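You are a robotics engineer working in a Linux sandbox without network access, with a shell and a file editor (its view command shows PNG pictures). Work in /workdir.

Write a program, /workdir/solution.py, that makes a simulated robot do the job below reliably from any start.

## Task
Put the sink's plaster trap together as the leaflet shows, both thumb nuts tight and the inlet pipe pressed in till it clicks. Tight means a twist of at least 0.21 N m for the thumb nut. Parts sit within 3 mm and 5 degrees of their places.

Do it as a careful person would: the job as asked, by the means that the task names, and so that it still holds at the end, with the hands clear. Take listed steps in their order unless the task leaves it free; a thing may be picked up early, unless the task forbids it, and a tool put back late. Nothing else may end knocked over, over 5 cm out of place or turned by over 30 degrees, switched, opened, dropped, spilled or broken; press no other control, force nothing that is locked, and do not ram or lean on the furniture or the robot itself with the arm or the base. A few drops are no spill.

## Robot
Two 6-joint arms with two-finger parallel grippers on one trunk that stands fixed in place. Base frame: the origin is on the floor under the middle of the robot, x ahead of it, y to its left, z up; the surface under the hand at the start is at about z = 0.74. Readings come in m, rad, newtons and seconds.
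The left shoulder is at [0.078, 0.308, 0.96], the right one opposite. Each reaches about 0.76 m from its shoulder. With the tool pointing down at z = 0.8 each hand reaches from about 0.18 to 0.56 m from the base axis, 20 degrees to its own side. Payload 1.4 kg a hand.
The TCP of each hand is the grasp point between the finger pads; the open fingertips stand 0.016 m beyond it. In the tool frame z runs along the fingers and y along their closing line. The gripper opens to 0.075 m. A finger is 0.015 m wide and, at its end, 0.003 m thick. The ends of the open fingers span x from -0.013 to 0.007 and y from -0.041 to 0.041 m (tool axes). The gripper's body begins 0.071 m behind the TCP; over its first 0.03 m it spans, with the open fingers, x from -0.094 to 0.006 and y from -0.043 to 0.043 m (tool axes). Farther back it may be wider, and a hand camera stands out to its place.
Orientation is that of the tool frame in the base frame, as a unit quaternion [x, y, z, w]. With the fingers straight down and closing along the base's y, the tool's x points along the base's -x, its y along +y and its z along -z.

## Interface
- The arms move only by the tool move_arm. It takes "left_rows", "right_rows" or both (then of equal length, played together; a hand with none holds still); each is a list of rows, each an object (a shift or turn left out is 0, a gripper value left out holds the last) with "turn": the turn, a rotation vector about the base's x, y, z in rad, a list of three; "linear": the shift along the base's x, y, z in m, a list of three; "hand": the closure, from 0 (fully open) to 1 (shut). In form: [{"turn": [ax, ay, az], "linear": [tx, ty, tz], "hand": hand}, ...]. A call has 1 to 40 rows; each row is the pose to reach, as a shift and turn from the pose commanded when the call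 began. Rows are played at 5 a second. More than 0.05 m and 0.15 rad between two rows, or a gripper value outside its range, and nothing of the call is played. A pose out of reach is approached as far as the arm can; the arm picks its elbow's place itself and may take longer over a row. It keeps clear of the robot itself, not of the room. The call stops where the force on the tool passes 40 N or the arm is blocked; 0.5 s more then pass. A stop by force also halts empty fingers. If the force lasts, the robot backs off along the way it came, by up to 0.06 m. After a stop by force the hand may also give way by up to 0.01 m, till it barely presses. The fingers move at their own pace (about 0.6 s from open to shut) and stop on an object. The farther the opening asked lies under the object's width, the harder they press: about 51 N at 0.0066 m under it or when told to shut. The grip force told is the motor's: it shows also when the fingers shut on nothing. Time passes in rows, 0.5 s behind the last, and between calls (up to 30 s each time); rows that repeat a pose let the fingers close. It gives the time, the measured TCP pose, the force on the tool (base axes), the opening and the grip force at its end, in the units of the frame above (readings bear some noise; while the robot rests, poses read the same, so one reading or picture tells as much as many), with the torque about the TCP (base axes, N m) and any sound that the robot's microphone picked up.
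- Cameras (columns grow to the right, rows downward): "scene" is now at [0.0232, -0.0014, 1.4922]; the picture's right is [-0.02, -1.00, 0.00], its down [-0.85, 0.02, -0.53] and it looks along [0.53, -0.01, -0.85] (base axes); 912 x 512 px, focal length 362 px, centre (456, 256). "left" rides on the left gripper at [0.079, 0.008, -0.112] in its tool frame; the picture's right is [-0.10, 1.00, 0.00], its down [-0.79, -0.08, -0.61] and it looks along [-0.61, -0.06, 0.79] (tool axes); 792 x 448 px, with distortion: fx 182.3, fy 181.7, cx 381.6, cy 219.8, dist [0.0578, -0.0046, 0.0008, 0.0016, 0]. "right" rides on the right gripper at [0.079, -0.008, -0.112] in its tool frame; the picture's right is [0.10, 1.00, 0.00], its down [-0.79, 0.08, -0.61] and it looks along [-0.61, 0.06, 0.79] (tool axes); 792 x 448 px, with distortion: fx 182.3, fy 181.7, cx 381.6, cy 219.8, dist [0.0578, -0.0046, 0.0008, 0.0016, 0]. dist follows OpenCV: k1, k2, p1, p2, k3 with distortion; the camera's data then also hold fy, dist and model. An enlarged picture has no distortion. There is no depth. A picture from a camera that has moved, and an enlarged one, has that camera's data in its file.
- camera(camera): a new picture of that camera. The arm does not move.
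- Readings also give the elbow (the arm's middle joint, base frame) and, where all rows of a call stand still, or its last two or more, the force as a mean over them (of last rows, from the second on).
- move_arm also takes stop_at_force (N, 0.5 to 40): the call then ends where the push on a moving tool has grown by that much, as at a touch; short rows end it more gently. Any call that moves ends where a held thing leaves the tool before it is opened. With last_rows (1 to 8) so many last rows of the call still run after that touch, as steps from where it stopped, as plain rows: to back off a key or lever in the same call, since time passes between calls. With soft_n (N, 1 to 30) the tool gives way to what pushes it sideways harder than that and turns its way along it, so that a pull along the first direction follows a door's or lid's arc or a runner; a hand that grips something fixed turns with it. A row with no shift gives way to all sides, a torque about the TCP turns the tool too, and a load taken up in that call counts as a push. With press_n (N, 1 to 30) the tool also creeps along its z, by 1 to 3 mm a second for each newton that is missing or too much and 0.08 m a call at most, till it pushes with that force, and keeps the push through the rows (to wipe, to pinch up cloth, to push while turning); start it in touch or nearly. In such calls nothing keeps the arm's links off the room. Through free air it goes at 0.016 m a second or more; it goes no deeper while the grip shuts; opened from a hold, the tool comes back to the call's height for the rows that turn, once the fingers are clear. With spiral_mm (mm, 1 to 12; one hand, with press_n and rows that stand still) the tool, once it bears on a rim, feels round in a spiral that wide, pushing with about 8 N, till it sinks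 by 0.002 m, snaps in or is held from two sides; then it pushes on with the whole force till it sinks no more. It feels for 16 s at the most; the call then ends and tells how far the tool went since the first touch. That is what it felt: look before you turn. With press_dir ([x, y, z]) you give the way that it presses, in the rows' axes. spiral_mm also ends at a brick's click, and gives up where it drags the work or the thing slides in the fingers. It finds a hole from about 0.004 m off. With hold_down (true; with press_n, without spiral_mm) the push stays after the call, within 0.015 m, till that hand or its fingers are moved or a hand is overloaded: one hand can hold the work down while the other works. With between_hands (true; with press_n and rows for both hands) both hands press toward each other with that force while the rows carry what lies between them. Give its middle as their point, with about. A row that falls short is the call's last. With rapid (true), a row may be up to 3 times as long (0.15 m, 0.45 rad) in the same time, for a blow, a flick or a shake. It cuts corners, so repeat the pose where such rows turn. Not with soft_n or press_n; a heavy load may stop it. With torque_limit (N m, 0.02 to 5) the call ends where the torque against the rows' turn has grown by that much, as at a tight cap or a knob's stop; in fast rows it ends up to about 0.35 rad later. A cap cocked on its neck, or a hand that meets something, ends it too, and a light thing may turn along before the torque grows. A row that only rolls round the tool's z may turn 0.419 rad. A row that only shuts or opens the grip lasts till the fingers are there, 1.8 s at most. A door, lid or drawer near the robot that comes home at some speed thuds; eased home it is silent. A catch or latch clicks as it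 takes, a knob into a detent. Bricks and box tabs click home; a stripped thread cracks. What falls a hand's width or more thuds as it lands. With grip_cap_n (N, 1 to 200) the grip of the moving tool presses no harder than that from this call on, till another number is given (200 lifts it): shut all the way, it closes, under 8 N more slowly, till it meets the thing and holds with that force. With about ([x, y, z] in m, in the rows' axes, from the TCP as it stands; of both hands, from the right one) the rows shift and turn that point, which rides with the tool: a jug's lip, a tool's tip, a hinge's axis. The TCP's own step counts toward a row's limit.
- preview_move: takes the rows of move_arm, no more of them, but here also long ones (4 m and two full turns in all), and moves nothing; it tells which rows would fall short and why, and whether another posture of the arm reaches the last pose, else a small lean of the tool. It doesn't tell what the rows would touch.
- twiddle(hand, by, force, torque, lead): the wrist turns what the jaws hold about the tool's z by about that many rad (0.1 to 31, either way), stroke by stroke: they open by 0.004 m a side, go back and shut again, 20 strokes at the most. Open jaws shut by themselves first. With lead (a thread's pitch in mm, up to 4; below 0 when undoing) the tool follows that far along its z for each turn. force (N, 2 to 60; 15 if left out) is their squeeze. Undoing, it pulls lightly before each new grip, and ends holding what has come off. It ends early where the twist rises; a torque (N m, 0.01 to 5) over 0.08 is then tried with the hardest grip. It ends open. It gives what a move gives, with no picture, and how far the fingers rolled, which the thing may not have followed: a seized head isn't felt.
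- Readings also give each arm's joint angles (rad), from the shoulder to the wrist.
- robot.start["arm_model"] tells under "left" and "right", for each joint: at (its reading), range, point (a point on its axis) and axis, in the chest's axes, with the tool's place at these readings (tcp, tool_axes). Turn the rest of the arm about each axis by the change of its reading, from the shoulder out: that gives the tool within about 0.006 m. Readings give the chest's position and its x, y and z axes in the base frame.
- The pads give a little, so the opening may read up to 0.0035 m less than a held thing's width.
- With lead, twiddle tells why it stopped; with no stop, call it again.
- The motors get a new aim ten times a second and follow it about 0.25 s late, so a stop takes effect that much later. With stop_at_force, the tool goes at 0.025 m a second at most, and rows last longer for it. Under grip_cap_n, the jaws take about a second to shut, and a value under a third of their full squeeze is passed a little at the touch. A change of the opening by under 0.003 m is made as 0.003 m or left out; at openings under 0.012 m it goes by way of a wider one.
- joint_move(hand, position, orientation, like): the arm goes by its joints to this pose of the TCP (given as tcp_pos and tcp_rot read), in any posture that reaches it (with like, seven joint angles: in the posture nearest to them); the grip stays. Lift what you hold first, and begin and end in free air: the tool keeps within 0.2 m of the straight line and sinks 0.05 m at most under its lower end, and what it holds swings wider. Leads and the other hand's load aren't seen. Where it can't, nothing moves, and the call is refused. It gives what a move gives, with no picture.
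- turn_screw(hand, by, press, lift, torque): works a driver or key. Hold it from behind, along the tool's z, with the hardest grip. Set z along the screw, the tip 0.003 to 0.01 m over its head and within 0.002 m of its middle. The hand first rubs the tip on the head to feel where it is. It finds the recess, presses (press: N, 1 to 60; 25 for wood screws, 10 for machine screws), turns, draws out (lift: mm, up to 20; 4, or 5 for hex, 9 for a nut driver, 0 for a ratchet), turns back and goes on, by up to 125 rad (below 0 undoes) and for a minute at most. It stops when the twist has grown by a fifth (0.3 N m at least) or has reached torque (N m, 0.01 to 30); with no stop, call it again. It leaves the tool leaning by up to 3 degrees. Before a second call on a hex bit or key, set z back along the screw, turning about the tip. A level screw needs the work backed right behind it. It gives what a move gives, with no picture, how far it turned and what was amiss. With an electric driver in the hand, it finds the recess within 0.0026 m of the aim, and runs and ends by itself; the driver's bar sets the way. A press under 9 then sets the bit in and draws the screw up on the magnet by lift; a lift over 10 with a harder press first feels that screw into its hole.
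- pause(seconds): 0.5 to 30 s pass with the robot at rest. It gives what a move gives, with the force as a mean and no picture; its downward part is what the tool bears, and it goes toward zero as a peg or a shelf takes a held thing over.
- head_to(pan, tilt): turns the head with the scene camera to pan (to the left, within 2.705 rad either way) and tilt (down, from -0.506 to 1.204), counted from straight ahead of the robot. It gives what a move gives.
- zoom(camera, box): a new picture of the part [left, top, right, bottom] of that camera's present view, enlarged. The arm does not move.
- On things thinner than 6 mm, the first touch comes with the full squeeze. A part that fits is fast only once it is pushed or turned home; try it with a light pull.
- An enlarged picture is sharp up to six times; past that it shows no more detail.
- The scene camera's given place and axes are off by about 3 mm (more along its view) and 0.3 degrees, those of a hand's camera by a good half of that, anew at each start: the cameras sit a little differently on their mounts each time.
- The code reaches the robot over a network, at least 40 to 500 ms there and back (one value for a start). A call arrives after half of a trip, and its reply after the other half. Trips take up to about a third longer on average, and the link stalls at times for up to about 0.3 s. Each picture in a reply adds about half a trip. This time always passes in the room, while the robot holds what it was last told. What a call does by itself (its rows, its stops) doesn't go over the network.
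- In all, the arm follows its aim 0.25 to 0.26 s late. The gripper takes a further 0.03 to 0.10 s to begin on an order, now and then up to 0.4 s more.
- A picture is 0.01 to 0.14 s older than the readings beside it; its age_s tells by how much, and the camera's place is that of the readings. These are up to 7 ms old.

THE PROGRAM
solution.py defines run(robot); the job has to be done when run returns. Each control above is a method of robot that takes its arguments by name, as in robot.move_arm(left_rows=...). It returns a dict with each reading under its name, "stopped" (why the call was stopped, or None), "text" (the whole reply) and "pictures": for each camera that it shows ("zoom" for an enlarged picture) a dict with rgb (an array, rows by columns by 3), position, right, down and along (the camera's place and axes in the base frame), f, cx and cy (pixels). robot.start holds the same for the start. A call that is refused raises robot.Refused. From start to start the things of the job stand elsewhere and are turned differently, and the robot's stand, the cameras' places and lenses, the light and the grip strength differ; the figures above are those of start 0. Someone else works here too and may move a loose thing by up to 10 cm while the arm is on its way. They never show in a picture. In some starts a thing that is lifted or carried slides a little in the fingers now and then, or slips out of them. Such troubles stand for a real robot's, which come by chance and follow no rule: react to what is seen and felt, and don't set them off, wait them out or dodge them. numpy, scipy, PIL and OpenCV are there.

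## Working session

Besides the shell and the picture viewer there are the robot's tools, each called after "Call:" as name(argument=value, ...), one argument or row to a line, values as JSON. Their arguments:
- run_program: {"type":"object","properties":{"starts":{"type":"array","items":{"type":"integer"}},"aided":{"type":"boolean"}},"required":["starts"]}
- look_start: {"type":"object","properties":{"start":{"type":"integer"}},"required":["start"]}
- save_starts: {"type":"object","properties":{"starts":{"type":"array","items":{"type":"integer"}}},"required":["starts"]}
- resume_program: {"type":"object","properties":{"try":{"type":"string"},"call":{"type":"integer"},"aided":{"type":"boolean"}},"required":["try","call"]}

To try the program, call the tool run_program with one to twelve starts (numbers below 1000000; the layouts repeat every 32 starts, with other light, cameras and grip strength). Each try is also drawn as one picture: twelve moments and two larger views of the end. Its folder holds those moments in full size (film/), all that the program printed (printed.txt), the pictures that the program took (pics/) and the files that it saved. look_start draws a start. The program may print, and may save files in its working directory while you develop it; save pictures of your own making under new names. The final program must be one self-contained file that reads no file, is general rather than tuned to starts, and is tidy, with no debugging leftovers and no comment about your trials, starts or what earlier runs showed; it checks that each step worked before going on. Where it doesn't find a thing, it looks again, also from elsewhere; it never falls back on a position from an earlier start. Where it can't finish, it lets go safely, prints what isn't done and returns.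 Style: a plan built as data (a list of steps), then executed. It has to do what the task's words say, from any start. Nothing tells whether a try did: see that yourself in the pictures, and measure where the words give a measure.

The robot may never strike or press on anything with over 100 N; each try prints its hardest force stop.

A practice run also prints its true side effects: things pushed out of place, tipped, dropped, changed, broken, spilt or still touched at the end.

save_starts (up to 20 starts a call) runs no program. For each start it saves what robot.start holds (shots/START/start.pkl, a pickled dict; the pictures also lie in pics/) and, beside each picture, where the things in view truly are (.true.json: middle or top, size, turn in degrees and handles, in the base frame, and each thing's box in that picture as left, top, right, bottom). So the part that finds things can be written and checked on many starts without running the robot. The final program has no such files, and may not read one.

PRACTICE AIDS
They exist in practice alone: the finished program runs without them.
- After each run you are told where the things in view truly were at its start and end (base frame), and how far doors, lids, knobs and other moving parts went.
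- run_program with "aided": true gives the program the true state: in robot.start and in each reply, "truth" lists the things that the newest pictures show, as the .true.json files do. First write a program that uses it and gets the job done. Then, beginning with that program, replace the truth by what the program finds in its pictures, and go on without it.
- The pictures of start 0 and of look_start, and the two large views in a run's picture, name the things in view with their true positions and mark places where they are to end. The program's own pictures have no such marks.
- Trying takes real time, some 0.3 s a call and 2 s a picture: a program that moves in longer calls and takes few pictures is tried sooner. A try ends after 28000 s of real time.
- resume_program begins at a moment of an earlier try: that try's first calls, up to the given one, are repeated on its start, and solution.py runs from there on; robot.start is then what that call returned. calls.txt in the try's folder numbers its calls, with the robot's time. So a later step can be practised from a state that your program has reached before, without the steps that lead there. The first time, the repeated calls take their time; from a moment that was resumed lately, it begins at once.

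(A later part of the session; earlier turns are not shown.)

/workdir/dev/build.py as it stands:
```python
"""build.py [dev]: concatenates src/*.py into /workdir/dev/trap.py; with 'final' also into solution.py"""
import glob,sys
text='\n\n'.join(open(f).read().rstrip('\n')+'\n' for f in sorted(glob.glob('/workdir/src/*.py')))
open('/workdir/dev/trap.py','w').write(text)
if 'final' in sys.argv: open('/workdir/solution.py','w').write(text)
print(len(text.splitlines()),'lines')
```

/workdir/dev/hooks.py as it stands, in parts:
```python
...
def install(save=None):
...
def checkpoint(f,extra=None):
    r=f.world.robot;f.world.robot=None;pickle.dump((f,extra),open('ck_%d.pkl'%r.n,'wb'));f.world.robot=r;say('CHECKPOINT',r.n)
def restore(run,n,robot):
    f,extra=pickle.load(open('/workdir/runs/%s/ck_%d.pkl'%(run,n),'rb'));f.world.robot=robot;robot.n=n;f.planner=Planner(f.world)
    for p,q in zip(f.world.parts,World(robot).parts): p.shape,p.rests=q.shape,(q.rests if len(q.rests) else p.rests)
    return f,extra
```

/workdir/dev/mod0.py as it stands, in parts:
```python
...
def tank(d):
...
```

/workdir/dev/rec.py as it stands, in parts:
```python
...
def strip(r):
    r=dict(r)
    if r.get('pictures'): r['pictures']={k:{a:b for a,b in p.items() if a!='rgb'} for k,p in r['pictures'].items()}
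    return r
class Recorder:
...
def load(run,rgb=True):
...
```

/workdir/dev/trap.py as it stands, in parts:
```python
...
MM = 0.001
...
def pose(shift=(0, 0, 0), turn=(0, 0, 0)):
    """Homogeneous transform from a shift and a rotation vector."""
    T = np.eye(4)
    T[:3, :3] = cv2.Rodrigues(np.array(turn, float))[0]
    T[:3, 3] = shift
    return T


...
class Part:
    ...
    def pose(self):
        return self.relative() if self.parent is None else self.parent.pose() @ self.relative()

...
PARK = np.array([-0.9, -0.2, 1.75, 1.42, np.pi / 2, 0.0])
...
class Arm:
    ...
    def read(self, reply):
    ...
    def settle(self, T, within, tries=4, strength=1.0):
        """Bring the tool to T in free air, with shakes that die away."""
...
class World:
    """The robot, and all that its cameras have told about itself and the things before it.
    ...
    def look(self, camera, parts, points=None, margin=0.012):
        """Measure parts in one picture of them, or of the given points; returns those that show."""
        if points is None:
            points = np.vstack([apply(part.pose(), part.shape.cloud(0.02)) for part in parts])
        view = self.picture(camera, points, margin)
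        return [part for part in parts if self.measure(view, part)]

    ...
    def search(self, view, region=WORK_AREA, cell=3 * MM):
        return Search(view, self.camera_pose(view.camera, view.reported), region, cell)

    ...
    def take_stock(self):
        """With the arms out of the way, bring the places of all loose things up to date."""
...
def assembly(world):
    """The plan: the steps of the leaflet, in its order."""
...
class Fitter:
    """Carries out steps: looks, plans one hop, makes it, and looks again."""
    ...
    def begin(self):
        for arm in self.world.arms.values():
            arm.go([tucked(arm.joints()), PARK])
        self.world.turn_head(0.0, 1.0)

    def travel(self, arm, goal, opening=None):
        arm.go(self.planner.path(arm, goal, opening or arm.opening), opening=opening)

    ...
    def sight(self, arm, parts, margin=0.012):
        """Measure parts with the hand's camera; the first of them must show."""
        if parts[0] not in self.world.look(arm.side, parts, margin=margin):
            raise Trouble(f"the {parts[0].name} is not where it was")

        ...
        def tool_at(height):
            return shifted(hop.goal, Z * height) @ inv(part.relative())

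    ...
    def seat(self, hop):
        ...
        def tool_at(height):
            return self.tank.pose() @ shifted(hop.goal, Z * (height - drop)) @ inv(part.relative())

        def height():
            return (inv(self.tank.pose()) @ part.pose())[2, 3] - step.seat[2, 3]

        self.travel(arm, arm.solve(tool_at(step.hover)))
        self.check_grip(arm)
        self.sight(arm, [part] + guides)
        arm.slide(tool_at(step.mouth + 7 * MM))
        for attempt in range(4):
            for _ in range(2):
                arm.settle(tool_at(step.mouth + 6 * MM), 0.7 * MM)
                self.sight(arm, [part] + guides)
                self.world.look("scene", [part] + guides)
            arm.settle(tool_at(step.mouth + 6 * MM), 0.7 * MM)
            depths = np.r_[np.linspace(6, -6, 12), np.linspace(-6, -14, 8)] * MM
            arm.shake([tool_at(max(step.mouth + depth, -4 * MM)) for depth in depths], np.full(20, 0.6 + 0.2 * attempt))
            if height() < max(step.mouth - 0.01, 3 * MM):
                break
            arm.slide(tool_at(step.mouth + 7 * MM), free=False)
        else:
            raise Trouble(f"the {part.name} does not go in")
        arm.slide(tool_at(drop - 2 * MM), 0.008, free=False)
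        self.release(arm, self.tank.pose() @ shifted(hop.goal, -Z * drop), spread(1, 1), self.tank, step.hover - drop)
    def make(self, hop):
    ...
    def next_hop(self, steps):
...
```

Call:
run_program(
  starts=[1],
)

```text
start 1: the program ran to its end; ended at 284 s after 136 calls; force stops 0; side effects: none; picture: runs/014_start1/film.png
truly, at the start (base frame, m): trap tank middle [0.559, -0.057, 0.792], turned -89.0 degrees; tall blue weir middle [0.5, 0.15, 0.784], turned -90.0 degrees; middle yellow weir middle [0.5, 0.11, 0.779], turned -90.0 degrees; low green weir middle [0.5, 0.19, 0.774], turned -90.0 degrees; strainer basket middle [0.543, -0.284, 0.778], turned 108.0 degrees; trap lid middle [0.381, -0.044, 0.753], turned -92.0 degrees; thumb nut middle [0.509, -0.204, 0.748], turned 101.0 degrees; thumb nut middle [0.312, -0.212, 0.748], turned 162.0 degrees; inlet pipe middle [0.631, -0.254, 0.759], turned 103.0 degrees; brown mailer right front ear middle [0.338, 0.499, 0.741], turned to -0.0 degrees (shut 90.0, open 0.0); yellow pot middle [0.4, 0.352, 0.754], turned -78.0 degrees; brown mailer right inner wall middle [0.411, 0.434, 0.741], turned to 0.0 degrees (shut 90.0, open 0.0); brown mailer right wall top middle [0.411, 0.462, 0.741], turned to 0.0 degrees (shut 90.0, open 0.0); brown mailer right outer wall middle [0.411, 0.491, 0.741], turned to -0.0 degrees (shut 90.0, open 0.0); plaster tablet middle [0.485, 0.348, 0.75], turned -4.0 degrees; brown mailer front wall middle [0.337, 0.62, 0.741], turned to 0.0 degrees (shut 90.0, open 0.0)
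truly, at the end (base frame, m): trap tank middle [0.363, -0.073, 0.792], turned -104.0 degrees; tall blue weir middle [0.372, -0.033, 0.782], turned -104.0 degrees; middle yellow weir middle [0.363, -0.073, 0.777], turned -104.0 degrees; low green weir middle [0.354, -0.113, 0.772], turned -104.0 degrees; strainer basket middle [0.466, -0.304, 0.778], turned 105.0 degrees; trap lid middle [0.341, 0.208, 0.753], turned -90.0 degrees; thumb nut middle [0.509, -0.204, 0.748], turned 101.0 degrees; thumb nut middle [0.312, -0.212, 0.748], turned 162.0 degrees; inlet pipe middle [0.631, -0.254, 0.759], turned 103.0 degrees; brown mailer right front ear middle [0.338, 0.499, 0.741], turned to -0.0 degrees (shut 90.0, open 0.0); brown mailer front wall middle [0.337, 0.62, 0.741], turned to 0.0 degrees (shut 90.0, open 0.0); yellow pot middle [0.4, 0.352, 0.754], turned -78.0 degrees; brown mailer right wall top middle [0.411, 0.462, 0.741], turned to 0.0 degrees (shut 90.0, open 0.0); brown mailer right inner wall middle [0.411, 0.434, 0.741], turned to 0.0 degrees (shut 90.0, open 0.0); brown mailer right outer wall middle [0.411, 0.491, 0.741], turned to -0.0 degrees (shut 90.0, open 0.0); trap leaflet middle [0.788, 0.02, 0.873], turned -101.0 degrees
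truly, parts that move: brown mailer right front ear turns from 90 (shut) to 0 (open) degrees: -0 at the start, -0 to -0 on the way, -0 at the end; brown mailer right inner wall turns from 90 (shut) to 0 (open) degrees: 0 at the start, 0 to 0 on the way, 0 at the end; brown mailer right wall top turns from 90 (shut) to 0 (open) degrees: 0 at the start, 0 to 0 on the way, 0 at the end; brown mailer right outer wall turns from 90 (shut) to 0 (open) degrees: -0 at the start, -0 to -0 on the way, -0 at the end; brown mailer front wall turns from 90 (shut) to 0 (open) degrees: 0 at the start, 0 to 0 on the way, 0 at the end; brown mailer right back ear turns from 90 (shut) to 0 (open) degrees: 0 at the start, 0 to 0 on the way, 0 at the end
```

```bash
cd /workdir && cut -c1-220 runs/014_start1/log.txt
```

```text
go #1 l at [ 188.1  462.3 1040.8] err [-1.8 -1.4  1.3] F [ 0.9 -0.8  0.6] w 74.9
go #2 r at [ 187.3 -462.  1039.4] err [-2.6  1.7 -0.1] F [ 1.7 -0.3  1.7] w 74.9
STOCK
  . #6 scene tank: sup 0.60 shown 1.00 d [-5.8  1.8  6.6] r 1.6
  . #7 scene blue weir: sup 0.62 shown 1.00 d [ 2.5  0.7 -2.4] r 0.9
  . #8 scene yellow weir: sup 0.69 shown 1.00 d [-0.5 -0.4 -1.5] r 0.9
  . #9 scene green weir: sup 0.52 shown 1.00 d [ 3.  -0.9 -3.5] r 0.7
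  . #11 scene rack: sup 0.52 shown 0.53 d [ 1.8  0.3 -2.6] r 1.2
  . #12 scene leaflet: sup 0.53 shown 0.95 d [-6.  -5.7  0.4] r 1.4
  . #13 scene leaflet: sup 0.38 shown 0.94 d [-11.9  -0.4   0.8] r 1.3
  . #14 scene leaflet: sup 0.35 shown 0.98 d [-4.8 -2.5  0.3] r 3.1
  . #15 scene lid: sup 0.61 shown 1.00 d [ 0.  -1.7  2.4] r 1.7
  . #16 scene basket: sup 0.50 shown 1.00 d [ 0.1 -1.4  1.7] r 0.7
  . #17 scene first nut: sup 0.59 shown 1.00 d [0.  1.1 1.3] r 1.2
  . #18 scene second nut: sup 0.61 shown 1.00 d [-1.7  0.7  0.8] r 0.5
  . #19 scene pipe: sup 0.54 shown 1.00 d [-1.7 -1.7 -0.4] r 5.1
known tank(551.2 -43.1 740.0 y-88.4 t0.0) lid(374.3 -43.8 740.1 y-91.7 t0.0) blue weir(491.6 150.1 746.0 y90.1 t0.1) yellow weir(492.1 110.4 746.0 y90.1 t0.2) green weir(491.4 190.0 746.0 y90.1 t0.1) basket(536.6 -283.9 
CHECKPOINT 19
HOP left blue weir take(484.9 150.0 817.8 y0.0 t40.0) q[ 23.  27. 115.  -2. 104.  18.] spare 191 -> seat (550.5 -15.1 759.0 y-88.4 t0.0) q[ 37.  54.  64.  28. 113.  32.] spare 49
  TAKE
    SURVEY
      go #20 l at [501.   40.  908.4] err [-1.9 -0.6 -3.7] F [-3.6  1.6 -0.5] w 40.0
      . #21 left tank: sup 0.59 shown 1.00 d [ 4.2 -1.  -2.2] r 3.5
      go #22 l at [412.9 -41.  869.5] err [-0.3 -1.5 -2.6] F [-0.2 -0.2 -0.2] w 40.0
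      . #23 left tank: sup 0.54 shown 1.00 d [-2.1  0.6  3.8] r 1.4
    offsets [ 0.5  0.2  0.1 -0.7  1.7 -2.7] base [-8.6  0.4 -0.3  0.  -0.   0.1]
    go #24 l at [486.  148.5 858.8] err [ 0.6 -1.2 -5.5] F [ 3.8 -2.6 -0.7] w 25.0
    . #25 left blue weir: sup 0.81 shown 0.83 d [-0.4  2.4 -1.1] r 0.5
    slide #26 l at [484.3 151.2 835.7] err [-0.7  0.9 -2. ] F [-0.6  0.2  1.8] w 25.0
    . #27 left blue weir: sup 0.73 shown 0.85 d [ 0.5  0.3 -2.1] r 0.4
    slide #28 l at [484.4 150.7 817.6] err [-0.5  0.3  0.2] F [ 0.4 -0.1  2.2] w 25.0
    grip #29 l at [484.5 151.  817.6] err [-0.4  0.6  0.2] F [-0.2  0.5  2.4] w 3.8
  LIFT
    slide #30 l at [484.2 151.5 913. ] err [-0.7  0.7 -3.6] F [ 0.  -0.2 -2.4] w 3.8
    . #31 left blue weir: sup 0.75 shown 0.72 d [ 2.3 -2.  -0.8] r 1.5
  SEAT
    go #32 l at [543.  -11.9 920.4] err [-0.1  2.6 -0.8] F [-6.7  6.1 -3. ] w 3.8 in tank (-31.3 0.1 107.7 y-0.3 t0.4)
    . #33 left blue weir: sup 0.66 shown 0.67 d [ 0.9 -0.3  0.6] r 0.5
    . #33 left tank: sup 0.57 shown 0.82 d [-0.7 -1.2  1.3] r 0.6
    slide #34 l at [541.4 -14.5 903.1] err [-1.4  0.6 -0.2] F [ 5.5 -3.4  0.5] w 3.8 in tank (-28.6 -1.8 91.0 y0.3 t0.4)
    shake #35 l at [541.4 -15.5 898.5] err [-1.4 -0.6 -3.6] F [ 2.1 -1.7 -0.1] w 3.8 in tank (-27.6 -1.8 86.5 y0.0 t0.4)
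    shake #36 l at [542.9 -15.  900.1] err [ 0.1 -0.2 -2. ] F [-0.3 -0.9 -0.3] w 3.8 in tank (-28.0 -0.2 88.1 y-0.1 t0.3)
    shake #37 l at [542.2 -13.5 898. ] err [-0.6  1.3 -4.1] F [-1.5  1.4 -1.5] w 3.8 in tank (-29.8 -0.9 85.9 y0.0 t0.5)
    shake #38 l at [543.6 -14.  902.7] err [0.8 0.8 0.7] F [ 6.5 -5.1  1.9] w 3.8 in tank (-28.7 0.9 90.8 y0.1 t0.0)
    . #39 left blue weir: sup 0.69 shown 0.68 d [-0.3  0.1 -0.3] r 0.3
    . #39 left tank: sup 0.57 shown 0.87 d [1.4 0.9 1.3] r 0.3
    . #40 scene blue weir: none
    . #40 scene tank: sup 0.60 shown 0.59 d [-0.1  0.   0.1] r 0.1
    . #41 left blue weir: sup 0.65 shown 0.67 d [-0.3 -0.2 -0.7] r 1.1
    . #41 left tank: sup 0.55 shown 0.87 d [-0.1 -0.4 -0.2] r 0.1
    . #42 scene blue weir: none
    . #42 scene tank: sup 0.60 shown 0.60 d [-0.1  0.   0.1] r 0.0
    shake #43 l at [543.  -15.5 882.7] err [-0.2 -0.7  0.3] F [ 7.1 -6.   0.3] w 3.8 in tank (-27.2 0.4 70.8 y-0.1 t0.3)
    slide #44 l at [543.3 -14.2 832.7] err [0.3 0.7 3.3] F [-0.5 -0.2  3. ] w 3.8 in tank (-28.4 1.0 20.8 y0.1 t0.4)
    RELEASE
      grip #45 l at [542.  -14.5 828.2] err [-1.1  0.4 -1.3] F [-4.   3.6  0.8] w 14.1
      slide #46 l at [544.8 -14.5 921.9] err [1.5 0.3 2.1] F [-0.5  0.4 -1.5] w 14.1
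  go #47 l at [ 181.   459.7 1041.2] err [-0.5 -1.4  2. ] F [1.7 1.7 2.4] w 14.1
STOCK
  . #48 scene tank: sup 0.55 shown 0.97 d [ 0.1 -0.  -0.2] r 0.1
  . #48 scene lid: sup 0.64 shown 1.00 d [-0.7  0.2  1.4] r 0.1
  . #48 scene yellow weir: sup 0.56 shown 0.84 d [-0.5 -0.1 -0.6] r 0.3
  . #48 scene green weir: sup 0.47 shown 0.83 d [ 0.5  0.2 -0.6] r 0.1
  . #48 scene green weir: sup 0.47 shown 0.83 d [ 0.2  0.1 -0.6] r 0.5
  . #48 scene basket: sup 0.65 shown 1.00 d [ 0.2 -0.4 -0.4] r 0.5
  . #48 scene first nut: sup 0.62 shown 1.00 d [ 0.7 -0.4 -1.3] r 0.3
  . #48 scene second nut: sup 0.60 shown 1.00 d [ 0.4 -0.3 -0.5] r 0.1
  . #48 scene pipe: sup 0.56 shown 1.00 d [ 0.4 -0.  -0.4] r 0.2
known tank(551.2 -43.1 740.0 y-88.5 t0.1) lid(374.4 -43.8 740.1 y-91.7 t0.0) blue weir(550.5 -15.1 744.0 y-88.5 t0.1) yellow weir(492.0 110.4 746.0 y90.1 t0.2) green weir(491.5 190.0 746.0 y90.1 t0.1) basket(536.8 -284.0
CHECKPOINT 48
HOP left lid take(374.8 -29.8 765.1 y-91.7 t0.0) q[ 49.  61.  60.  57.  89. -43.] spare 43 -> spot (335.0 210.0 740.0 y-90.0 t0.0) q[ 22.  27. 125.  27.  89. -68.] spare 226
  TAKE
    go #49 l at [377.3 -35.9 812.4] err [ 2.5 -6.1  2.3] F [-7.   8.5 -0.2] w 32.0
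    . #50 left lid: sup 0.60 shown 0.89 d [ 0.1 -0.4  3.8] r 0.6
    slide #51 l at [373.7 -31.  786.6] err [-0.9 -1.   1. ] F [ 1.5 -0.2  1.6] w 32.0
    . #52 left lid: sup 0.61 shown 0.87 d [-0.4  0.2  0.4] r 0.2
    slide #53 l at [373.4 -31.1 766.5] err [-1.2 -1.2  1. ] F [ 1.2 -0.8  1.7] w 32.0
    grip #54 l at [373.4 -30.9 764.7] err [-1.2 -0.8 -0.9] F [ 0.9 -1.2  3.1] w 13.4
  LIFT
    slide #55 l at [371.4 -28.7 808. ] err [-3.   1.5 -8.1] F [ 0.1  0.3 -2.7] w 13.4
    . #56 left lid: sup 0.65 shown 0.77 d [ 0.3 -0.7  2. ] r 0.3
  SET_DOWN
    go #57 l at [332.  223.7 814. ] err [-2.5  0.8 -1. ] F [ 0.1  0.  -0.4] w 13.4
    . #58 left lid: sup 0.67 shown 0.74 d [-0.1 -0.2  0.2] r 0.2
    slide #59 l at [333.3 223.9 763.6] err [-1.5  0.7  1.1] F [ 0.6 -1.5  3.3] w 13.4
    RELEASE
      grip #60 l at [332.7 224.2 761. ] err [-2.1  1.  -1.5] F [-0.6  0.   0.8] w 21.8
      slide #61 l at [336.1 224.3 813.4] err [1.3 1.  0.9] F [-0.4 -0.8 -2.5] w 21.8
  go #62 l at [ 178.1  463.  1040.7] err [-1.3  1.6  1.5] F [ 1.  -0.7 -2.6] w 21.8
STOCK
  . #63 scene tank: sup 0.54 shown 0.97 d [ 0.1 -0.  -0.2] r 0.1
  . #63 scene lid: sup 0.60 shown 1.00 d [-1.3 -1.4 -0.3] r 0.2
  . #63 scene yellow weir: sup 0.56 shown 0.84 d [-0.3 -0.1 -0.5] r 0.3
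  . #63 scene green weir: sup 0.49 shown 0.83 d [ 0.4  0.2 -0.4] r 0.2
  . #63 scene green weir: sup 0.51 shown 0.83 d [ 0.5  0.2 -0.6] r 0.3
  . #63 scene basket: sup 0.64 shown 1.00 d [ 0.3 -0.4 -0.4] r 0.5
  . #63 scene first nut: sup 0.62 shown 1.00 d [ 0.7 -0.4 -1.2] r 0.4
  . #63 scene second nut: sup 0.60 shown 1.00 d [ 0.4 -0.2 -0.4] r 0.1
  . #63 scene pipe: sup 0.57 shown 1.00 d [ 0.4 -0.  -0.2] r 0.2
known tank(551.3 -43.1 740.0 y-88.5 t0.1) lid(333.7 208.5 740.0 y-89.8 t0.0) blue weir(550.6 -15.1 744.0 y-88.5 t0.1) yellow weir(492.0 110.4 746.0 y90.1 t0.3) green weir(491.6 190.1 745.9 y90.1 t0.1) basket(536.9 -284.1
CHECKPOINT 63
HOP right tank take(478.9 -45.0 826.0 y1.6 t19.9) q[31. 49. 68. 44. 99. 28.] spare 59 -> spot (355.0 -60.0 740.0 y-103.5 t0.0) q[ 50.  21. 114.  34. 107.  62.] spare 187
  TAKE
    SURVEY
      go #64 r at [ 493.7 -144.3  888.8] err [-0.4 -2.  -4.8] F [-1.7 -1.   1.1] w 40.0
      . #65 right tank: sup 0.51 shown 0.89 d [-9.3 -2.8  4.2] r 4.8
      go #66 r at [457.6 -39.1 914.8] err [1.7 2.8 2.8] F [ 0.3 -1.6 -0.2] w 40.0
      . #67 right tank: sup 0.57 shown 0.93 d [0.1 5.3 3.4] r 1.1
    offsets [ 0.6  0.4 -0.5  0.4  1.2 -4.4] base [-8.  -2.  -0.4  0.  -0.   0.3]
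    go #68 r at [479.1 -43.5 872.2] err [-0.2  1.4  1.1] F [-5.  -2.1 -0.2] w 47.0
    . #69 right tank: sup 0.55 shown 0.77 d [ 1.7 -2.2  0.4] r 0.2
    slide #70 r at [480.3 -44.3 847.5] err [1.2 1.  1.4] F [0.7 1.5 1.2] w 47.0
    . #71 right tank: sup 0.55 shown 0.69 d [ 0.7 -0.7 -0.3] r 0.1
    slide #72 r at [480.  -44.5 827.1] err [0.9 0.8 1.1] F [0.  0.1 0.5] w 47.0
    grip #73 r at [480.2 -45.  826.6] err [1.  0.4 0.6] F [1.4 1.2 1.9] w 27.8
  DRAG
    slide #74 r at [479.6 -45.2 827.9] err [ 0.3  0.3 -1.1] F [ 1.8  1.5 -2. ] w 27.8
    slide #75 r at [287.7 -42.7 826.8] err [ 1.6  0.9 -3.1] F [ 2.1  1.2 -2.3] w 27.8
    slide #76 r at [287.7 -42.8 826.3] err [ 2.2  0.5 -0.6] F [ 0.8 -1.8  2.7] w 27.8
    RELEASE
      grip #77 r at [287.3 -42.8 826. ] err [ 1.8  0.5 -0.9] F [ 1.8  0.3 -0.4] w 35.8
      slide #78 r at [285.1 -44.8 868.7] err [-0.4 -1.4 -3.3] F [ 1.4 -1.1 -2.8] w 35.8
  go #79 r at [ 184.6 -466.5 1037. ] err [ 0.3 -1.8 -2.2] F [ 0.6 -0.1 -1.3] w 35.8
STOCK
  . #80 scene tank: sup 0.63 shown 0.95 d [2.8 0.5 0.2] r 0.8
  . #80 scene lid: sup 0.57 shown 1.00 d [ 0.1  0.1 -0.3] r 0.2
  . #80 scene yellow weir: sup 0.54 shown 0.84 d [ 0.1  0.1 -0.4] r 0.4
  . #80 scene green weir: sup 0.49 shown 0.83 d [ 0.2  0.1 -0.3] r 0.3
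  . #80 scene green weir: sup 0.50 shown 0.83 d [ 0.3  0.1 -0.5] r 0.5
  . #80 scene basket: sup 0.64 shown 1.00 d [ 0.2 -0.3 -0.4] r 0.4
  . #80 scene first nut: sup 0.63 shown 1.00 d [ 0.6 -0.4 -1.2] r 0.3
  . #80 scene second nut: sup 0.59 shown 1.00 d [ 0.3 -0.2 -0.5] r 0.1
  . #80 scene pipe: sup 0.55 shown 1.00 d [ 0.4 -0.1 -0.4] r 0.3
known tank(357.9 -59.5 740.0 y-104.2 t0.0) lid(333.7 208.6 740.0 y-89.8 t0.0) blue weir(364.8 -32.3 744.0 y-104.2 t0.0) yellow weir(492.0 110.4 745.9 y90.2 t0.2) green weir(491.7 190.1 745.9 y90.1 t0.1) basket(537.0 -284
CHECKPOINT 80
HOP left yellow weir take(487.4 110.1 809.8 y0.1 t20.1) q[24. 44. 81. 35. 98. 22.] spare 88 -> seat (354.7 -72.1 744.0 y-104.2 t0.0) q[ 52.  45.  79.  38. 102.  36.] spare 84
  TAKE
    go #81 l at [488.  111.8 856. ] err [0.7 1.6 1.2] F [-3.7  2.3  0. ] w 24.6
    . #82 left yellow weir: sup 0.66 shown 1.00 d [ 1.7 -0.2 -2.8] r 0.4
    slide #83 l at [488.4 110.8 829.8] err [0.8 0.7 0.5] F [-0.4  0.6  2.3] w 24.6
    . #84 left yellow weir: sup 0.70 shown 1.00 d [ 0.2 -0.7 -1.9] r 0.5
    slide #85 l at [489.  110.1 809.6] err [1.5 0.1 0.5] F [0.4 0.1 2.1] w 24.6
    grip #86 l at [488.5 110.1 808.4] err [ 1.   0.1 -0.7] F [-1.1  1.   2.2] w 4.2
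  LIFT
    slide #87 l at [486.9 109.4 901.4] err [-0.9 -0.1 -6.7] F [-1.3  1.5 -2.4] w 3.8
    . #88 left yellow weir: sup 0.72 shown 0.62 d [ 0.2 -0.4  2.6] r 1.0
  SEAT
    go #89 l at [350.9 -71.7 906. ] err [-1.  -0.3 -4.8] F [-0.4  0.9 -0.7] w 3.8 in tank (13.5 -1.2 103.7 y0.1 t0.5)
    . #90 left yellow weir: sup 0.71 shown 0.62 d [-0.6  0.   1.4] r 0.4
    . #90 left tank: sup 0.57 shown 0.86 d [-0.2  0.3  2.9] r 0.2
    slide #91 l at [351.9 -71.8 890.4] err [-0.2 -0.7 -2.8] F [ 3.6 -3.5  1.1] w 3.8 in tank (13.6 -0.3 88.7 y0.1 t0.2)
    shake #92 l at [351.  -70.6 889.9] err [-1.1  0.5 -2. ] F [ 1.2 -1.3 -0.3] w 3.8 in tank (12.5 -1.5 88.2 y0.1 t0.4)
    shake #93 l at [350.8 -70.6 889.5] err [-1.3  0.5 -2.3] F [-0.5  1.6 -1.2] w 3.8 in tank (12.9 -1.6 87.9 y-0.1 t0.2)
    shake #94 l at [352.7 -72.  892.4] err [ 0.6 -0.9  0.6] F [-0.9 -0.1 -0.7] w 3.8 in tank (13.7 1.1 90.8 y-0.1 t0.3)
    shake #95 l at [352.5 -70.  892. ] err [0.4 1.  0.2] F [-1.3  0.8 -0.8] w 3.8 in tank (11.7 -0.0 90.4 y-0.2 t0.2)
    . #96 left yellow weir: sup 0.72 shown 0.62 d [-1.  -0.1  1.3] r 0.5
    . #96 left tank: sup 0.58 shown 0.83 d [0.5 0.7 0.9] r 0.1
    . #97 scene yellow weir: none
    . #97 scene tank: sup 0.66 shown 0.48 d [-0.4  0.3  1. ] r 0.1
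    shake #98 l at [352.6 -70.7 892.7] err [-0.2  0.2  1.7] F [-1.9  2.1 -1.4] w 3.8 in tank (12.9 0.0 91.9 y-0.1 t0.2)
    shake #99 l at [353.5 -71.6 890.8] err [ 0.7 -0.6 -0.2] F [-1.3  1.3 -0.8] w 3.8 in tank (13.5 0.9 90.0 y-0.0 t0.2)
    shake #100 l at [353.2 -72.  891.3] err [ 0.4 -1.   0.5] F [-0.1 -1.6 -0.2] w 3.8 in tank (14.3 0.6 90.5 y0.2 t0.4)
    shake #101 l at [351.8 -70.4 890.4] err [-0.9  0.5 -0.6] F [ 1.4 -1.1  0. ] w 3.8 in tank (12.3 -1.1 89.6 y-0.2 t0.3)
    . #102 left yellow weir: sup 0.73 shown 0.62 d [ 0.1 -0.3 -0.1] r 0.0
    . #102 left tank: sup 0.57 shown 0.84 d [ 0.1 -0.1  0.6] r 0.1
    . #103 scene yellow weir: none
    . #103 scene tank: sup 0.65 shown 0.49 d [-0.3  0.1  0.7] r 0.1
    shake #104 l at [352.3 -71.4 890.6] err [-0.6 -0.4 -0. ] F [ 3.3 -4.   1.5] w 3.8 in tank (13.3 -0.5 90.2 y-0.3 t0.2)
    shake #105 l at [353.3 -70.4 873.1] err [0.4 0.6 2.2] F [-1.   1.  -0.8] w 3.8 in tank (12.4 0.5 72.6 y0.0 t0.2)
    slide #106 l at [353.2 -71.9 808. ] err [ 0.3 -0.9  5. ] F [-2.1  0.2  3.6] w 3.8 in tank (13.9 1.0 7.5 y0.1 t0.3)
    RELEASE
      grip #107 l at [354.2 -72.7 807.5] err [ 1.3 -1.7  4.4] F [-0.9  0.3  1.4] w 14.1
      slide #108 l at [353.7 -71.  909.9] err [ 0.7 -0.   1.5] F [-0.5  0.9 -2.2] w 14.1
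  go #109 l at [ 178.8  462.6 1042.6] err [0.5 1.1 3. ] F [ 0.5 -0.5 -0.5] w 14.1
STOCK
  . #110 scene tank: sup 0.60 shown 0.93 d [ 1.1 -1.2  0.2] r 0.6
  . #110 scene lid: sup 0.58 shown 1.00 d [ 0.2  0.1 -0.5] r 0.2
  . #110 scene green weir: sup 0.58 shown 0.83 d [1.3 0.7 0.4] r 1.1
  . #110 scene basket: sup 0.64 shown 1.00 d [ 0.2 -0.4 -0.4] r 0.4
  . #110 scene first nut: sup 0.62 shown 1.00 d [ 0.4 -0.3 -0.8] r 0.3
  . #110 scene second nut: sup 0.60 shown 1.00 d [ 0.3 -0.2 -0.4] r 0.1
  . #110 scene pipe: sup 0.56 shown 1.00 d [ 0.2 -0.1 -0.3] r 0.2
known tank(357.7 -59.3 740.2 y-104.2 t0.1) lid(333.6 208.4 740.0 y-89.8 t0.0) blue weir(364.6 -32.1 744.2 y-104.2 t0.1) yellow weir(354.5 -71.9 744.2 y-104.2 t0.1) green weir(491.6 190.1 746.0 y90.1 t0.1) basket(536.7 -2
CHECKPOINT 110
HOP left green weir take(487.0 190.0 799.8 y0.1 t20.0) q[14. 40. 92. 28. 94. 13.] spare 117 -> seat (344.4 -111.6 744.2 y-104.2 t0.1) q[ 56.  52.  69.  42. 103.  39.] spare 60
  TAKE
    go #111 l at [488.6 191.3 846. ] err [1.6 1.3 1.1] F [-4.6  1.1 -0.2] w 25.0
    . #112 left green weir: sup 0.69 shown 0.82 d [-0.8  0.4 -2.7] r 0.5
    slide #113 l at [488.1 190.  820.4] err [ 1.4 -0.   1.2] F [ 1.7 -0.5  0.9] w 25.0
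    . #114 left green weir: sup 0.73 shown 1.00 d [ 0.1 -0.3 -1.1] r 0.2
    slide #115 l at [487.4 189.2 799.8] err [ 0.6 -0.8  0.5] F [-4.6  1.3  0.6] w 25.0
    grip #116 l at [487.4 189.4 799. ] err [ 0.7 -0.5 -0.1] F [0.3 0.  2. ] w 3.8
  LIFT
    slide #117 l at [484.7 190.4 893.8] err [-1.7  0.6 -4.5] F [-0.5  0.1 -2.1] w 3.8
    . #118 left green weir: sup 0.80 shown 0.58 d [ 0.8 -0.7  0.7] r 1.1
  SEAT
    go #119 l at [ 338.7 -109.7  898.8] err [-1.4  0.4 -3.3] F [ 4.8 -7.2  1.4] w 3.8 in tank (53.9 -1.9 105.1 y0.1 t0.4)
    . #120 left green weir: sup 0.61 shown 0.60 d [-0.2  0.2  0.6] r 0.4
    . #120 left tank: sup 0.55 shown 0.81 d [ 1.6 -2.   3. ] r 0.6
    slide #121 l at [ 340.8 -110.9  887.4] err [ 0.3 -0.5  2.2] F [ 0.3 -0.3  0.4] w 3.8 in tank (54.8 0.8 93.9 y0.2 t0.3)
    shake #122 l at [ 340.  -109.8  884.3] err [-0.3  0.4  0.5] F [-0.9  0.9  0.1] w 3.8 in tank (53.8 -0.4 90.8 y-0.0 t0.1)
    shake #123 l at [ 340.  -109.4  883. ] err [-0.3  0.9 -0.8] F [-1.5  3.3 -1.4] w 3.8 in tank (53.2 -0.4 89.4 y0.2 t0.1)
    shake #124 l at [ 340.6 -110.5  884. ] err [ 0.4 -0.3  0.4] F [ 1.4 -0.4 -0.8] w 3.8 in tank (54.4 0.6 90.4 y0.2 t0.3)
    . #125 left green weir: sup 0.65 shown 0.60 d [0.1 0.1 0.8] r 0.3
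    . #125 left tank: sup 0.54 shown 0.80 d [ 0.7 -0.6  0.6] r 0.2
    . #126 scene green weir: none
    . #126 scene tank: sup 0.61 shown 0.27 d [ 0.7 -0.8  1.1] r 0.4
    . #127 left green weir: sup 0.65 shown 0.60 d [-0.1  0.1  0.9] r 0.3
    . #127 left tank: sup 0.55 shown 0.80 d [ 0. -0. -0.] r 0.1
    . #128 scene green weir: none
    . #128 scene tank: sup 0.65 shown 0.27 d [ 0.6 -0.6  0.3] r 0.4
    shake #129 l at [ 341.2 -111.2  866.1] err [ 0.3 -0.1  2.8] F [ 2.2 -2.5  1.8] w 3.8 in tank (54.5 0.7 73.3 y-0.0 t0.3)
    slide #130 l at [ 340.8 -111.7  799.2] err [-0.3 -0.6  3.5] F [ 0.7 -1.7  4.6] w 3.8 in tank (55.3 0.7 6.5 y0.1 t0.4)
    RELEASE
      grip #131 l at [ 342.  -113.5  798.7] err [ 0.8 -2.3  2.9] F [0.7 0.3 2.3] w 14.1
      slide #132 l at [ 341.4 -110.8  901.5] err [-0.1  0.5  0.2] F [-1.3  2.  -1.3] w 14.1
  go #133 l at [ 177.6  461.3 1042.9] err [0.9 0.1 2.4] F [1.7 0.7 2.2] w 14.1
STOCK
  . #134 scene tank: sup 0.58 shown 0.92 d [ 0.7 -0.6 -0.2] r 0.3
  . #134 scene lid: sup 0.59 shown 1.00 d [ 0.3  0.2 -0.7] r 0.2
  . #134 scene basket: sup 0.61 shown 1.00 d [ 0.2 -0.4 -0.3] r 0.5
  . #134 scene first nut: sup 0.62 shown 1.00 d [ 0.5 -0.2 -0.8] r 0.3
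  . #134 scene second nut: sup 0.60 shown 1.00 d [ 0.3 -0.1 -0.4] r 0.1
  . #134 scene pipe: sup 0.56 shown 1.00 d [ 0.3 -0.  -0.2] r 0.2
known tank(358.2 -59.6 740.3 y-104.0 t0.2) lid(333.4 208.4 739.9 y-89.8 t0.0) blue weir(364.9 -32.5 744.4 y-104.0 t0.2) yellow weir(355.0 -72.3 744.3 y-104.0 t0.2) green weir(345.1 -112.0 744.2 y-104.0 t0.2) basket(536.8
CHECKPOINT 134
HOP right basket take(533.6 -283.8 815.5 y2.0 t9.9) q[ 2. 55. 60. 54. 90.  0.] spare 42 -> seat (373.1 0.5 744.5 y61.0 t0.2) q[ 43.  43.  80.  46.  86. -17.] spare 84
  TAKE
    go #135 r at [ 537.4 -283.   863. ] err [3.8 0.8 2.5] F [3.2 0.3 0.4] w 67.8
    . #136 right basket: sup 0.02 shown 1.00 d [-1.   2.5  1.9] r 0.2
    . #136 right basket: sup 0.03 shown 1.00 d [ 4.2  8.2 -6.4] r 0.8
    TROUBLE take the basket is not where it was
Traceback (most recent call last):
  File "solution.py", line 15, in run
    f.make(f.next_hop(steps))
    ~~~~~~^^^^^^^^^^^^^^^^^^^
  File "/workdir/dev/hooks.py", line 24, in g
    try: r=f(self,*a,**k)
           ~^^^^^^^^^^^^^
  File "/workdir/dev/trap.py", line 1653, in make
    self.take(hop)
    ~~~~~~~~~^^^^^
  File "/workdir/dev/hooks.py", line 24, in g
    try: r=f(self,*a,**k)
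           ~^^^^^^^^^^^^^
  File "/workdir/dev/trap.py", line 1576, in take
    self.sight(arm, [part], 0.025)
    ~~~~~~~~~~^^^^^^^^^^^^^^^^^^^^
  File "/workdir/dev/trap.py", line 1559, in sight
    raise Trouble(f"the {parts[0].name} is not where it was")
trap.Trouble: the basket is not where it was
```

View /workdir/runs/014_start1/film.png

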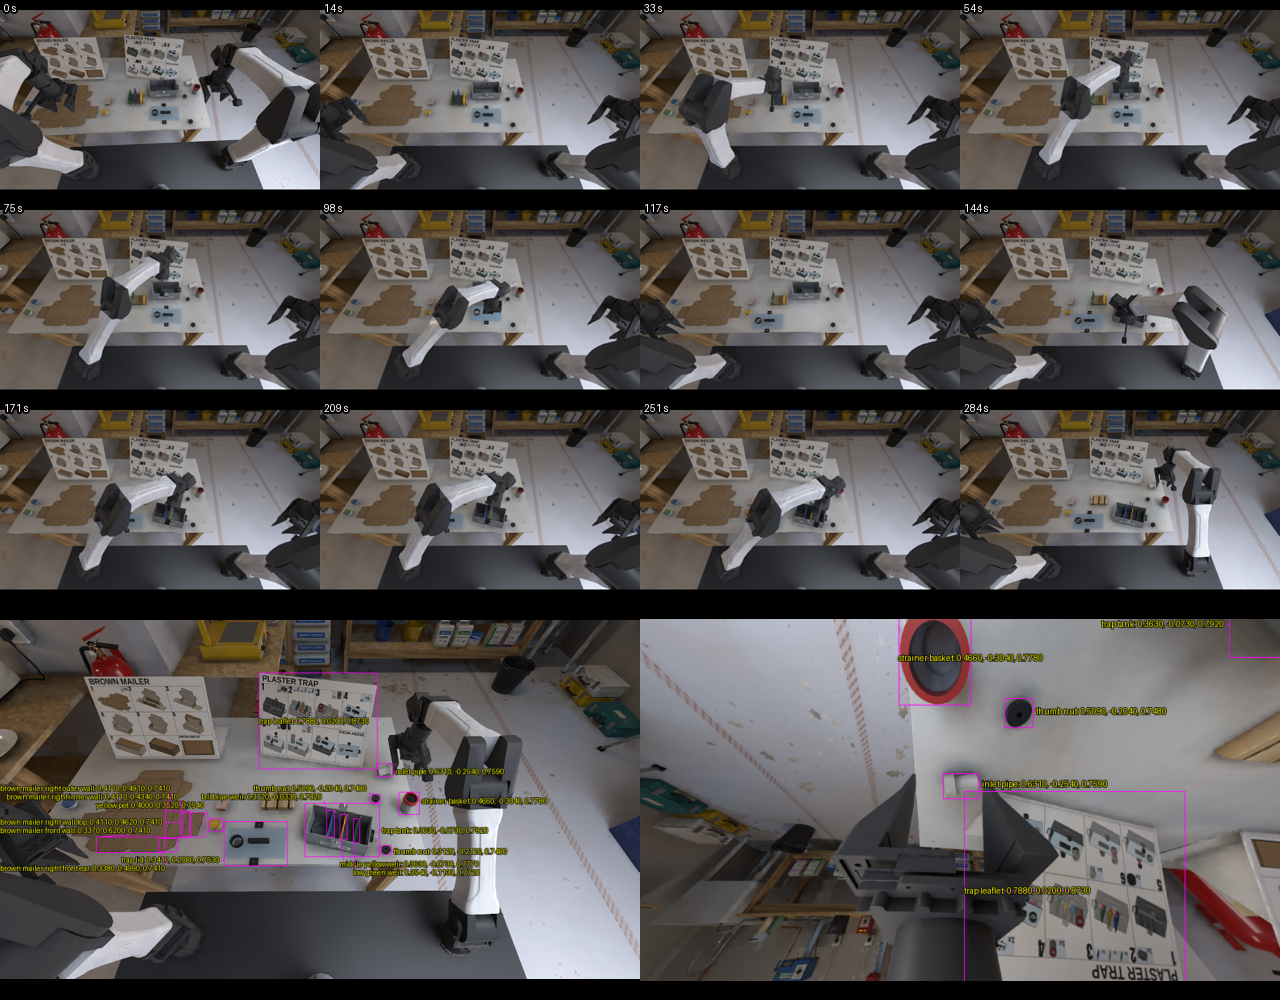

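```bash
cd /workdir
cat > dev/lg.py <<'E'
"""lg.py run [from-call [to-call]] [-v]: the log, without the routine lines"""
import sys,re,glob
args=[a for a in sys.argv[1:] if a[0]!='-'];verbose='-v' in sys.argv;brief='-b' in sys.argv
for path in sorted(glob.glob('/workdir/runs/'+args[0]+'*/log.txt')):
    print('==',path.split('/')[-2]);n=0;lo=int(args[1]) if len(args)>1 else 0;hi=int(args[2]) if len(args)>2 else 1e9;sect=''
    for l in open(path):
        l=l.rstrip();m=re.search(r'#(\d+)|CHECKPOINT (\d+)',l);s=l.strip()
        if m: n=int(m.group(1) or m.group(2))
        if not lo<=n<=hi: continue
        if re.fullmatch('[A-Z_]+',s): sect=s
        if not verbose:
            if s.startswith(('known','offsets')) or re.fullmatch('[A-Z_]+',s): continue
            if s.startswith('. #'):
                m=re.search(r'sup (\S+) shown (\S+) d \[(.*)\] r (\S+)',s)
                if not m or brief or (float(m.group(1))>.35 and max(abs(float(x)) for x in m.group(3).split())<5): continue
            elif s.startswith(('go','slide','grip','shake')) and 'STOP' not in s and 'ound' not in s and (brief or sect not in('SEAT','ENTER','SCREW','PRESS','TIGHTEN','START_THREAD')): continue
            if s.startswith('HOP'): s=re.sub(r' q\[[^\]]*\]','',s)
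            if s.startswith('CHECK'): print('ck',n,end='  ');continue
        print(re.sub(r' +',' ',s if not verbose else l).replace('[ ','[')[:200 if not s.startswith('known') else 600])
E
cat > solution.py <<'E'
import os;os.environ['OMP_NUM_THREADS']='1'
import sys; sys.path.insert(0,'/workdir/dev')
from trap import *
import rec,hooks,time,traceback
RESUME=('014_start1',134)
def run(robot):
    sys.stdout=open('log.txt','w',buffering=1);os.mkdir('ov');hooks.install('ov');robot=rec.Recorder(robot)
    if RESUME: f,_=hooks.restore(*RESUME,robot)
    else: f=Fitter(robot);f.begin()
    try:
        for n in range(7):
            if n or not RESUME: f.world.take_stock();hooks.checkpoint(f)
            steps=[s for s in assembly(f.world) if s.part.parent is not f.tank]
            if steps[0].fasten!='let go': break
            hop=f.next_hop(steps)
            try: f.make(hop)
            except Trouble:
                if hop.arm.held: raise
                f.travel(hop.arm,PARK)
    except Exception: traceback.print_exc(file=sys.stdout)
E
python3 - <<'E'
p='/workdir/src/h_job.py';s=open(p).read()
s=s.replace('''            for _ in range(2):
                arm.settle(tool_at(step.mouth + 6 * MM), 0.7 * MM)
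                self.sight(arm, [part] + guides)
                self.world.look("scene", [part] + guides)
            arm.settle(tool_at(step.mouth + 6 * MM), 0.7 * MM)
''','''            self.sight(arm, [part] + guides)
            self.world.look("scene", [part] + guides)
''')
open(p,'w').write(s)
E
python3 dev/build.py; sed -n 132,136p runs/014_start1/calls.txt
```

```text
1665 lines
132 272.3 s move_arm
133 279.0 s move_arm
134 279.2 s zoom
135 284.1 s move_arm
136 284.2 s zoom
```

Call:
resume_program(
  try="014_start1",
  call=134,
)

```text
start 1: the program crashed; ended at 279 s after 0 calls; force stops 0; side effects: none; picture: runs/015_start1/film.png
truly, at the start (base frame, m): trap tank middle [0.559, -0.057, 0.792], turned -89.0 degrees; tall blue weir middle [0.5, 0.15, 0.784], turned -90.0 degrees; middle yellow weir middle [0.5, 0.11, 0.779], turned -90.0 degrees; low green weir middle [0.5, 0.19, 0.774], turned -90.0 degrees; strainer basket middle [0.543, -0.284, 0.778], turned 108.0 degrees; trap lid middle [0.381, -0.044, 0.753], turned -92.0 degrees; thumb nut middle [0.509, -0.204, 0.748], turned 101.0 degrees; thumb nut middle [0.312, -0.212, 0.748], turned 162.0 degrees; inlet pipe middle [0.631, -0.254, 0.759], turned 103.0 degrees; brown mailer right front ear middle [0.338, 0.499, 0.741], turned to -0.0 degrees (shut 90.0, open 0.0); yellow pot middle [0.4, 0.352, 0.754], turned -78.0 degrees; brown mailer right inner wall middle [0.411, 0.434, 0.741], turned to 0.0 degrees (shut 90.0, open 0.0); brown mailer right wall top middle [0.411, 0.462, 0.741], turned to 0.0 degrees (shut 90.0, open 0.0); brown mailer right outer wall middle [0.411, 0.491, 0.741], turned to -0.0 degrees (shut 90.0, open 0.0); plaster tablet middle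 [0.485, 0.348, 0.75], turned -4.0 degrees; brown mailer front wall middle [0.337, 0.62, 0.741], turned to 0.0 degrees (shut 90.0, open 0.0)
truly, at the end (base frame, m): trap tank middle [0.363, -0.073, 0.792], turned -104.0 degrees; tall blue weir middle [0.372, -0.033, 0.782], turned -104.0 degrees; middle yellow weir middle [0.363, -0.073, 0.777], turned -104.0 degrees; low green weir middle [0.354, -0.113, 0.772], turned -104.0 degrees; strainer basket middle [0.543, -0.284, 0.778], turned 108.0 degrees; trap lid middle [0.341, 0.208, 0.753], turned -90.0 degrees; thumb nut middle [0.509, -0.204, 0.748], turned 101.0 degrees; thumb nut middle [0.312, -0.212, 0.748], turned 162.0 degrees; inlet pipe middle [0.631, -0.254, 0.759], turned 103.0 degrees; brown mailer right front ear middle [0.338, 0.499, 0.741], turned to -0.0 degrees (shut 90.0, open 0.0); brown mailer front wall middle [0.337, 0.62, 0.741], turned to 0.0 degrees (shut 90.0, open 0.0); yellow pot middle [0.4, 0.352, 0.754], turned -78.0 degrees; brown mailer right wall top middle [0.411, 0.462, 0.741], turned to 0.0 degrees (shut 90.0, open 0.0); brown mailer right inner wall middle [0.411, 0.434, 0.741], turned to 0.0 degrees (shut 90.0, open 0.0); brown mailer right outer wall middle [0.411, 0.491, 0.741], turned to -0.0 degrees (shut 90.0, open 0.0); brown mailer middle [0.411, 0.62, 0.741], turned -90.0 degrees
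truly, parts that move: brown mailer right front ear turns from 90 (shut) to 0 (open) degrees: -0 at the start, -0 to -0 on the way, -0 at the end; brown mailer right inner wall turns from 90 (shut) to 0 (open) degrees: 0 at the start, 0 to 0 on the way, 0 at the end; brown mailer right wall top turns from 90 (shut) to 0 (open) degrees: 0 at the start, 0 to 0 on the way, 0 at the end; brown mailer right outer wall turns from 90 (shut) to 0 (open) degrees: -0 at the start, -0 to -0 on the way, -0 at the end; brown mailer front wall turns from 90 (shut) to 0 (open) degrees: 0 at the start, 0 to 0 on the way, 0 at the end; brown mailer right back ear turns from 90 (shut) to 0 (open) degrees: 0 at the start, 0 to 0 on the way, 0 at the end
Traceback (most recent call last):
  File "solution.py", line 8, in run
    if RESUME: f,_=hooks.restore(*RESUME,robot)
                   ~~~~~~~~~~~~~^^^^^^^^^^^^^^^
  File "/workdir/dev/hooks.py", line 68, in restore
    for p,q in zip(f.world.parts,World(robot).parts): p.shape,p.rests=q.shape,(q.rests if len(q.rests) else p.rests)
                                 ~~~~~^^^^^^^
  File "/workdir/dev/trap.py", line 943, in __init__
    self.mounts[side] = inv(arm.reported) @ self.mounts[side]
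                                            ~~~~~~~~~~~^^^^^^
KeyError: 'left'
```

```bash
cd /workdir && python3 - <<'E'
p='dev/hooks.py';s=open(p).read()
s=s.replace('''    for p,q in zip(f.world.parts,World(robot).parts): p.shape,p.rests=q.shape,(q.rests if len(q.rests) else p.rests)
''','''    class Stub: start=pickle.load(open('/workdir/shots/0/start.pkl','rb'))
    for p,q in zip(f.world.parts,World(Stub).parts): p.shape,p.rests=q.shape,(q.rests if len(q.rests) else p.rests)
''')
open(p,'w').write(s)
E
cd dev && python3 -c "
import hooks
class R: pass
f,_=hooks.restore('014_start1',134,R());print(f.tank.pose())"
```

```text
[[-0.2  1.   0.   0.4]
 [-1.  -0.2 -0.  -0.1]
 [-0.  -0.   1.   0.7]
 [ 0.   0.   0.   1. ]]
```

Call:
resume_program(
  try="014_start1",
  call=134,
)

```text
start 1: the program ran to its end; ended at 362 s after 43 calls; force stops 0; side effects: none; picture: runs/016_start1/film.png
truly, at the start (base frame, m): trap tank middle [0.559, -0.057, 0.792], turned -89.0 degrees; tall blue weir middle [0.5, 0.15, 0.784], turned -90.0 degrees; middle yellow weir middle [0.5, 0.11, 0.779], turned -90.0 degrees; low green weir middle [0.5, 0.19, 0.774], turned -90.0 degrees; strainer basket middle [0.543, -0.284, 0.778], turned 108.0 degrees; trap lid middle [0.381, -0.044, 0.753], turned -92.0 degrees; thumb nut middle [0.509, -0.204, 0.748], turned 101.0 degrees; thumb nut middle [0.312, -0.212, 0.748], turned 162.0 degrees; inlet pipe middle [0.631, -0.254, 0.759], turned 103.0 degrees; brown mailer right front ear middle [0.338, 0.499, 0.741], turned to -0.0 degrees (shut 90.0, open 0.0); yellow pot middle [0.4, 0.352, 0.754], turned -78.0 degrees; brown mailer right inner wall middle [0.411, 0.434, 0.741], turned to 0.0 degrees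 (shut 90.0, open 0.0); brown mailer right wall top middle [0.411, 0.462, 0.741], turned to 0.0 degrees (shut 90.0, open 0.0); brown mailer right outer wall middle [0.411, 0.491, 0.741], turned to -0.0 degrees (shut 90.0, open 0.0); plaster tablet middle [0.485, 0.348, 0.75], turned -4.0 degrees; brown mailer front wall middle [0.337, 0.62, 0.741], turned to 0.0 degrees (shut 90.0, open 0.0)
truly, at the end (base frame, m): trap tank middle [0.362, -0.073, 0.792], turned -104.0 degrees; tall blue weir middle [0.372, -0.033, 0.782], turned -104.0 degrees; middle yellow weir middle [0.363, -0.073, 0.777], turned -104.0 degrees; low green weir middle [0.353, -0.113, 0.772], turned -104.0 degrees; strainer basket middle [0.38, 0.0, 0.782], turned 170.0 degrees; trap lid middle [0.365, -0.061, 0.837], turned -104.0 degrees; thumb nut middle [0.509, -0.204, 0.748], turned 101.0 degrees; thumb nut middle [0.312, -0.212, 0.748], turned 162.0 degrees; inlet pipe middle [0.631, -0.254, 0.759], turned 103.0 degrees; brown mailer right front ear middle [0.338, 0.499, 0.741], turned to -0.0 degrees (shut 90.0, open 0.0); brown mailer front wall middle [0.337, 0.62, 0.741], turned to 0.0 degrees (shut 90.0, open 0.0); yellow pot middle [0.4, 0.352, 0.754], turned -78.0 degrees; brown mailer right wall top middle [0.411, 0.462, 0.741], turned to 0.0 degrees (shut 90.0, open 0.0); brown mailer right inner wall middle [0.411, 0.434, 0.741], turned to 0.0 degrees (shut 90.0, open 0.0); brown mailer right outer wall middle [0.411, 0.491, 0.741], turned to -0.0 degrees (shut 90.0, open 0.0); brown mailer middle [0.411, 0.62, 0.741], turned -90.0 degrees
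truly, parts that move: brown mailer right front ear turns from 90 (shut) to 0 (open) degrees: -0 at the start, -0 to -0 on the way, -0 at the end; brown mailer right inner wall turns from 90 (shut) to 0 (open) degrees: 0 at the start, 0 to 0 on the way, 0 at the end; brown mailer right wall top turns from 90 (shut) to 0 (open) degrees: 0 at the start, 0 to 0 on the way, 0 at the end; brown mailer right outer wall turns from 90 (shut) to 0 (open) degrees: -0 at the start, -0 to -0 on the way, -0 at the end; brown mailer front wall turns from 90 (shut) to 0 (open) degrees: 0 at the start, 0 to 0 on the way, 0 at the end; brown mailer right back ear turns from 90 (shut) to 0 (open) degrees: 0 at the start, 0 to 0 on the way, 0 at the end
```

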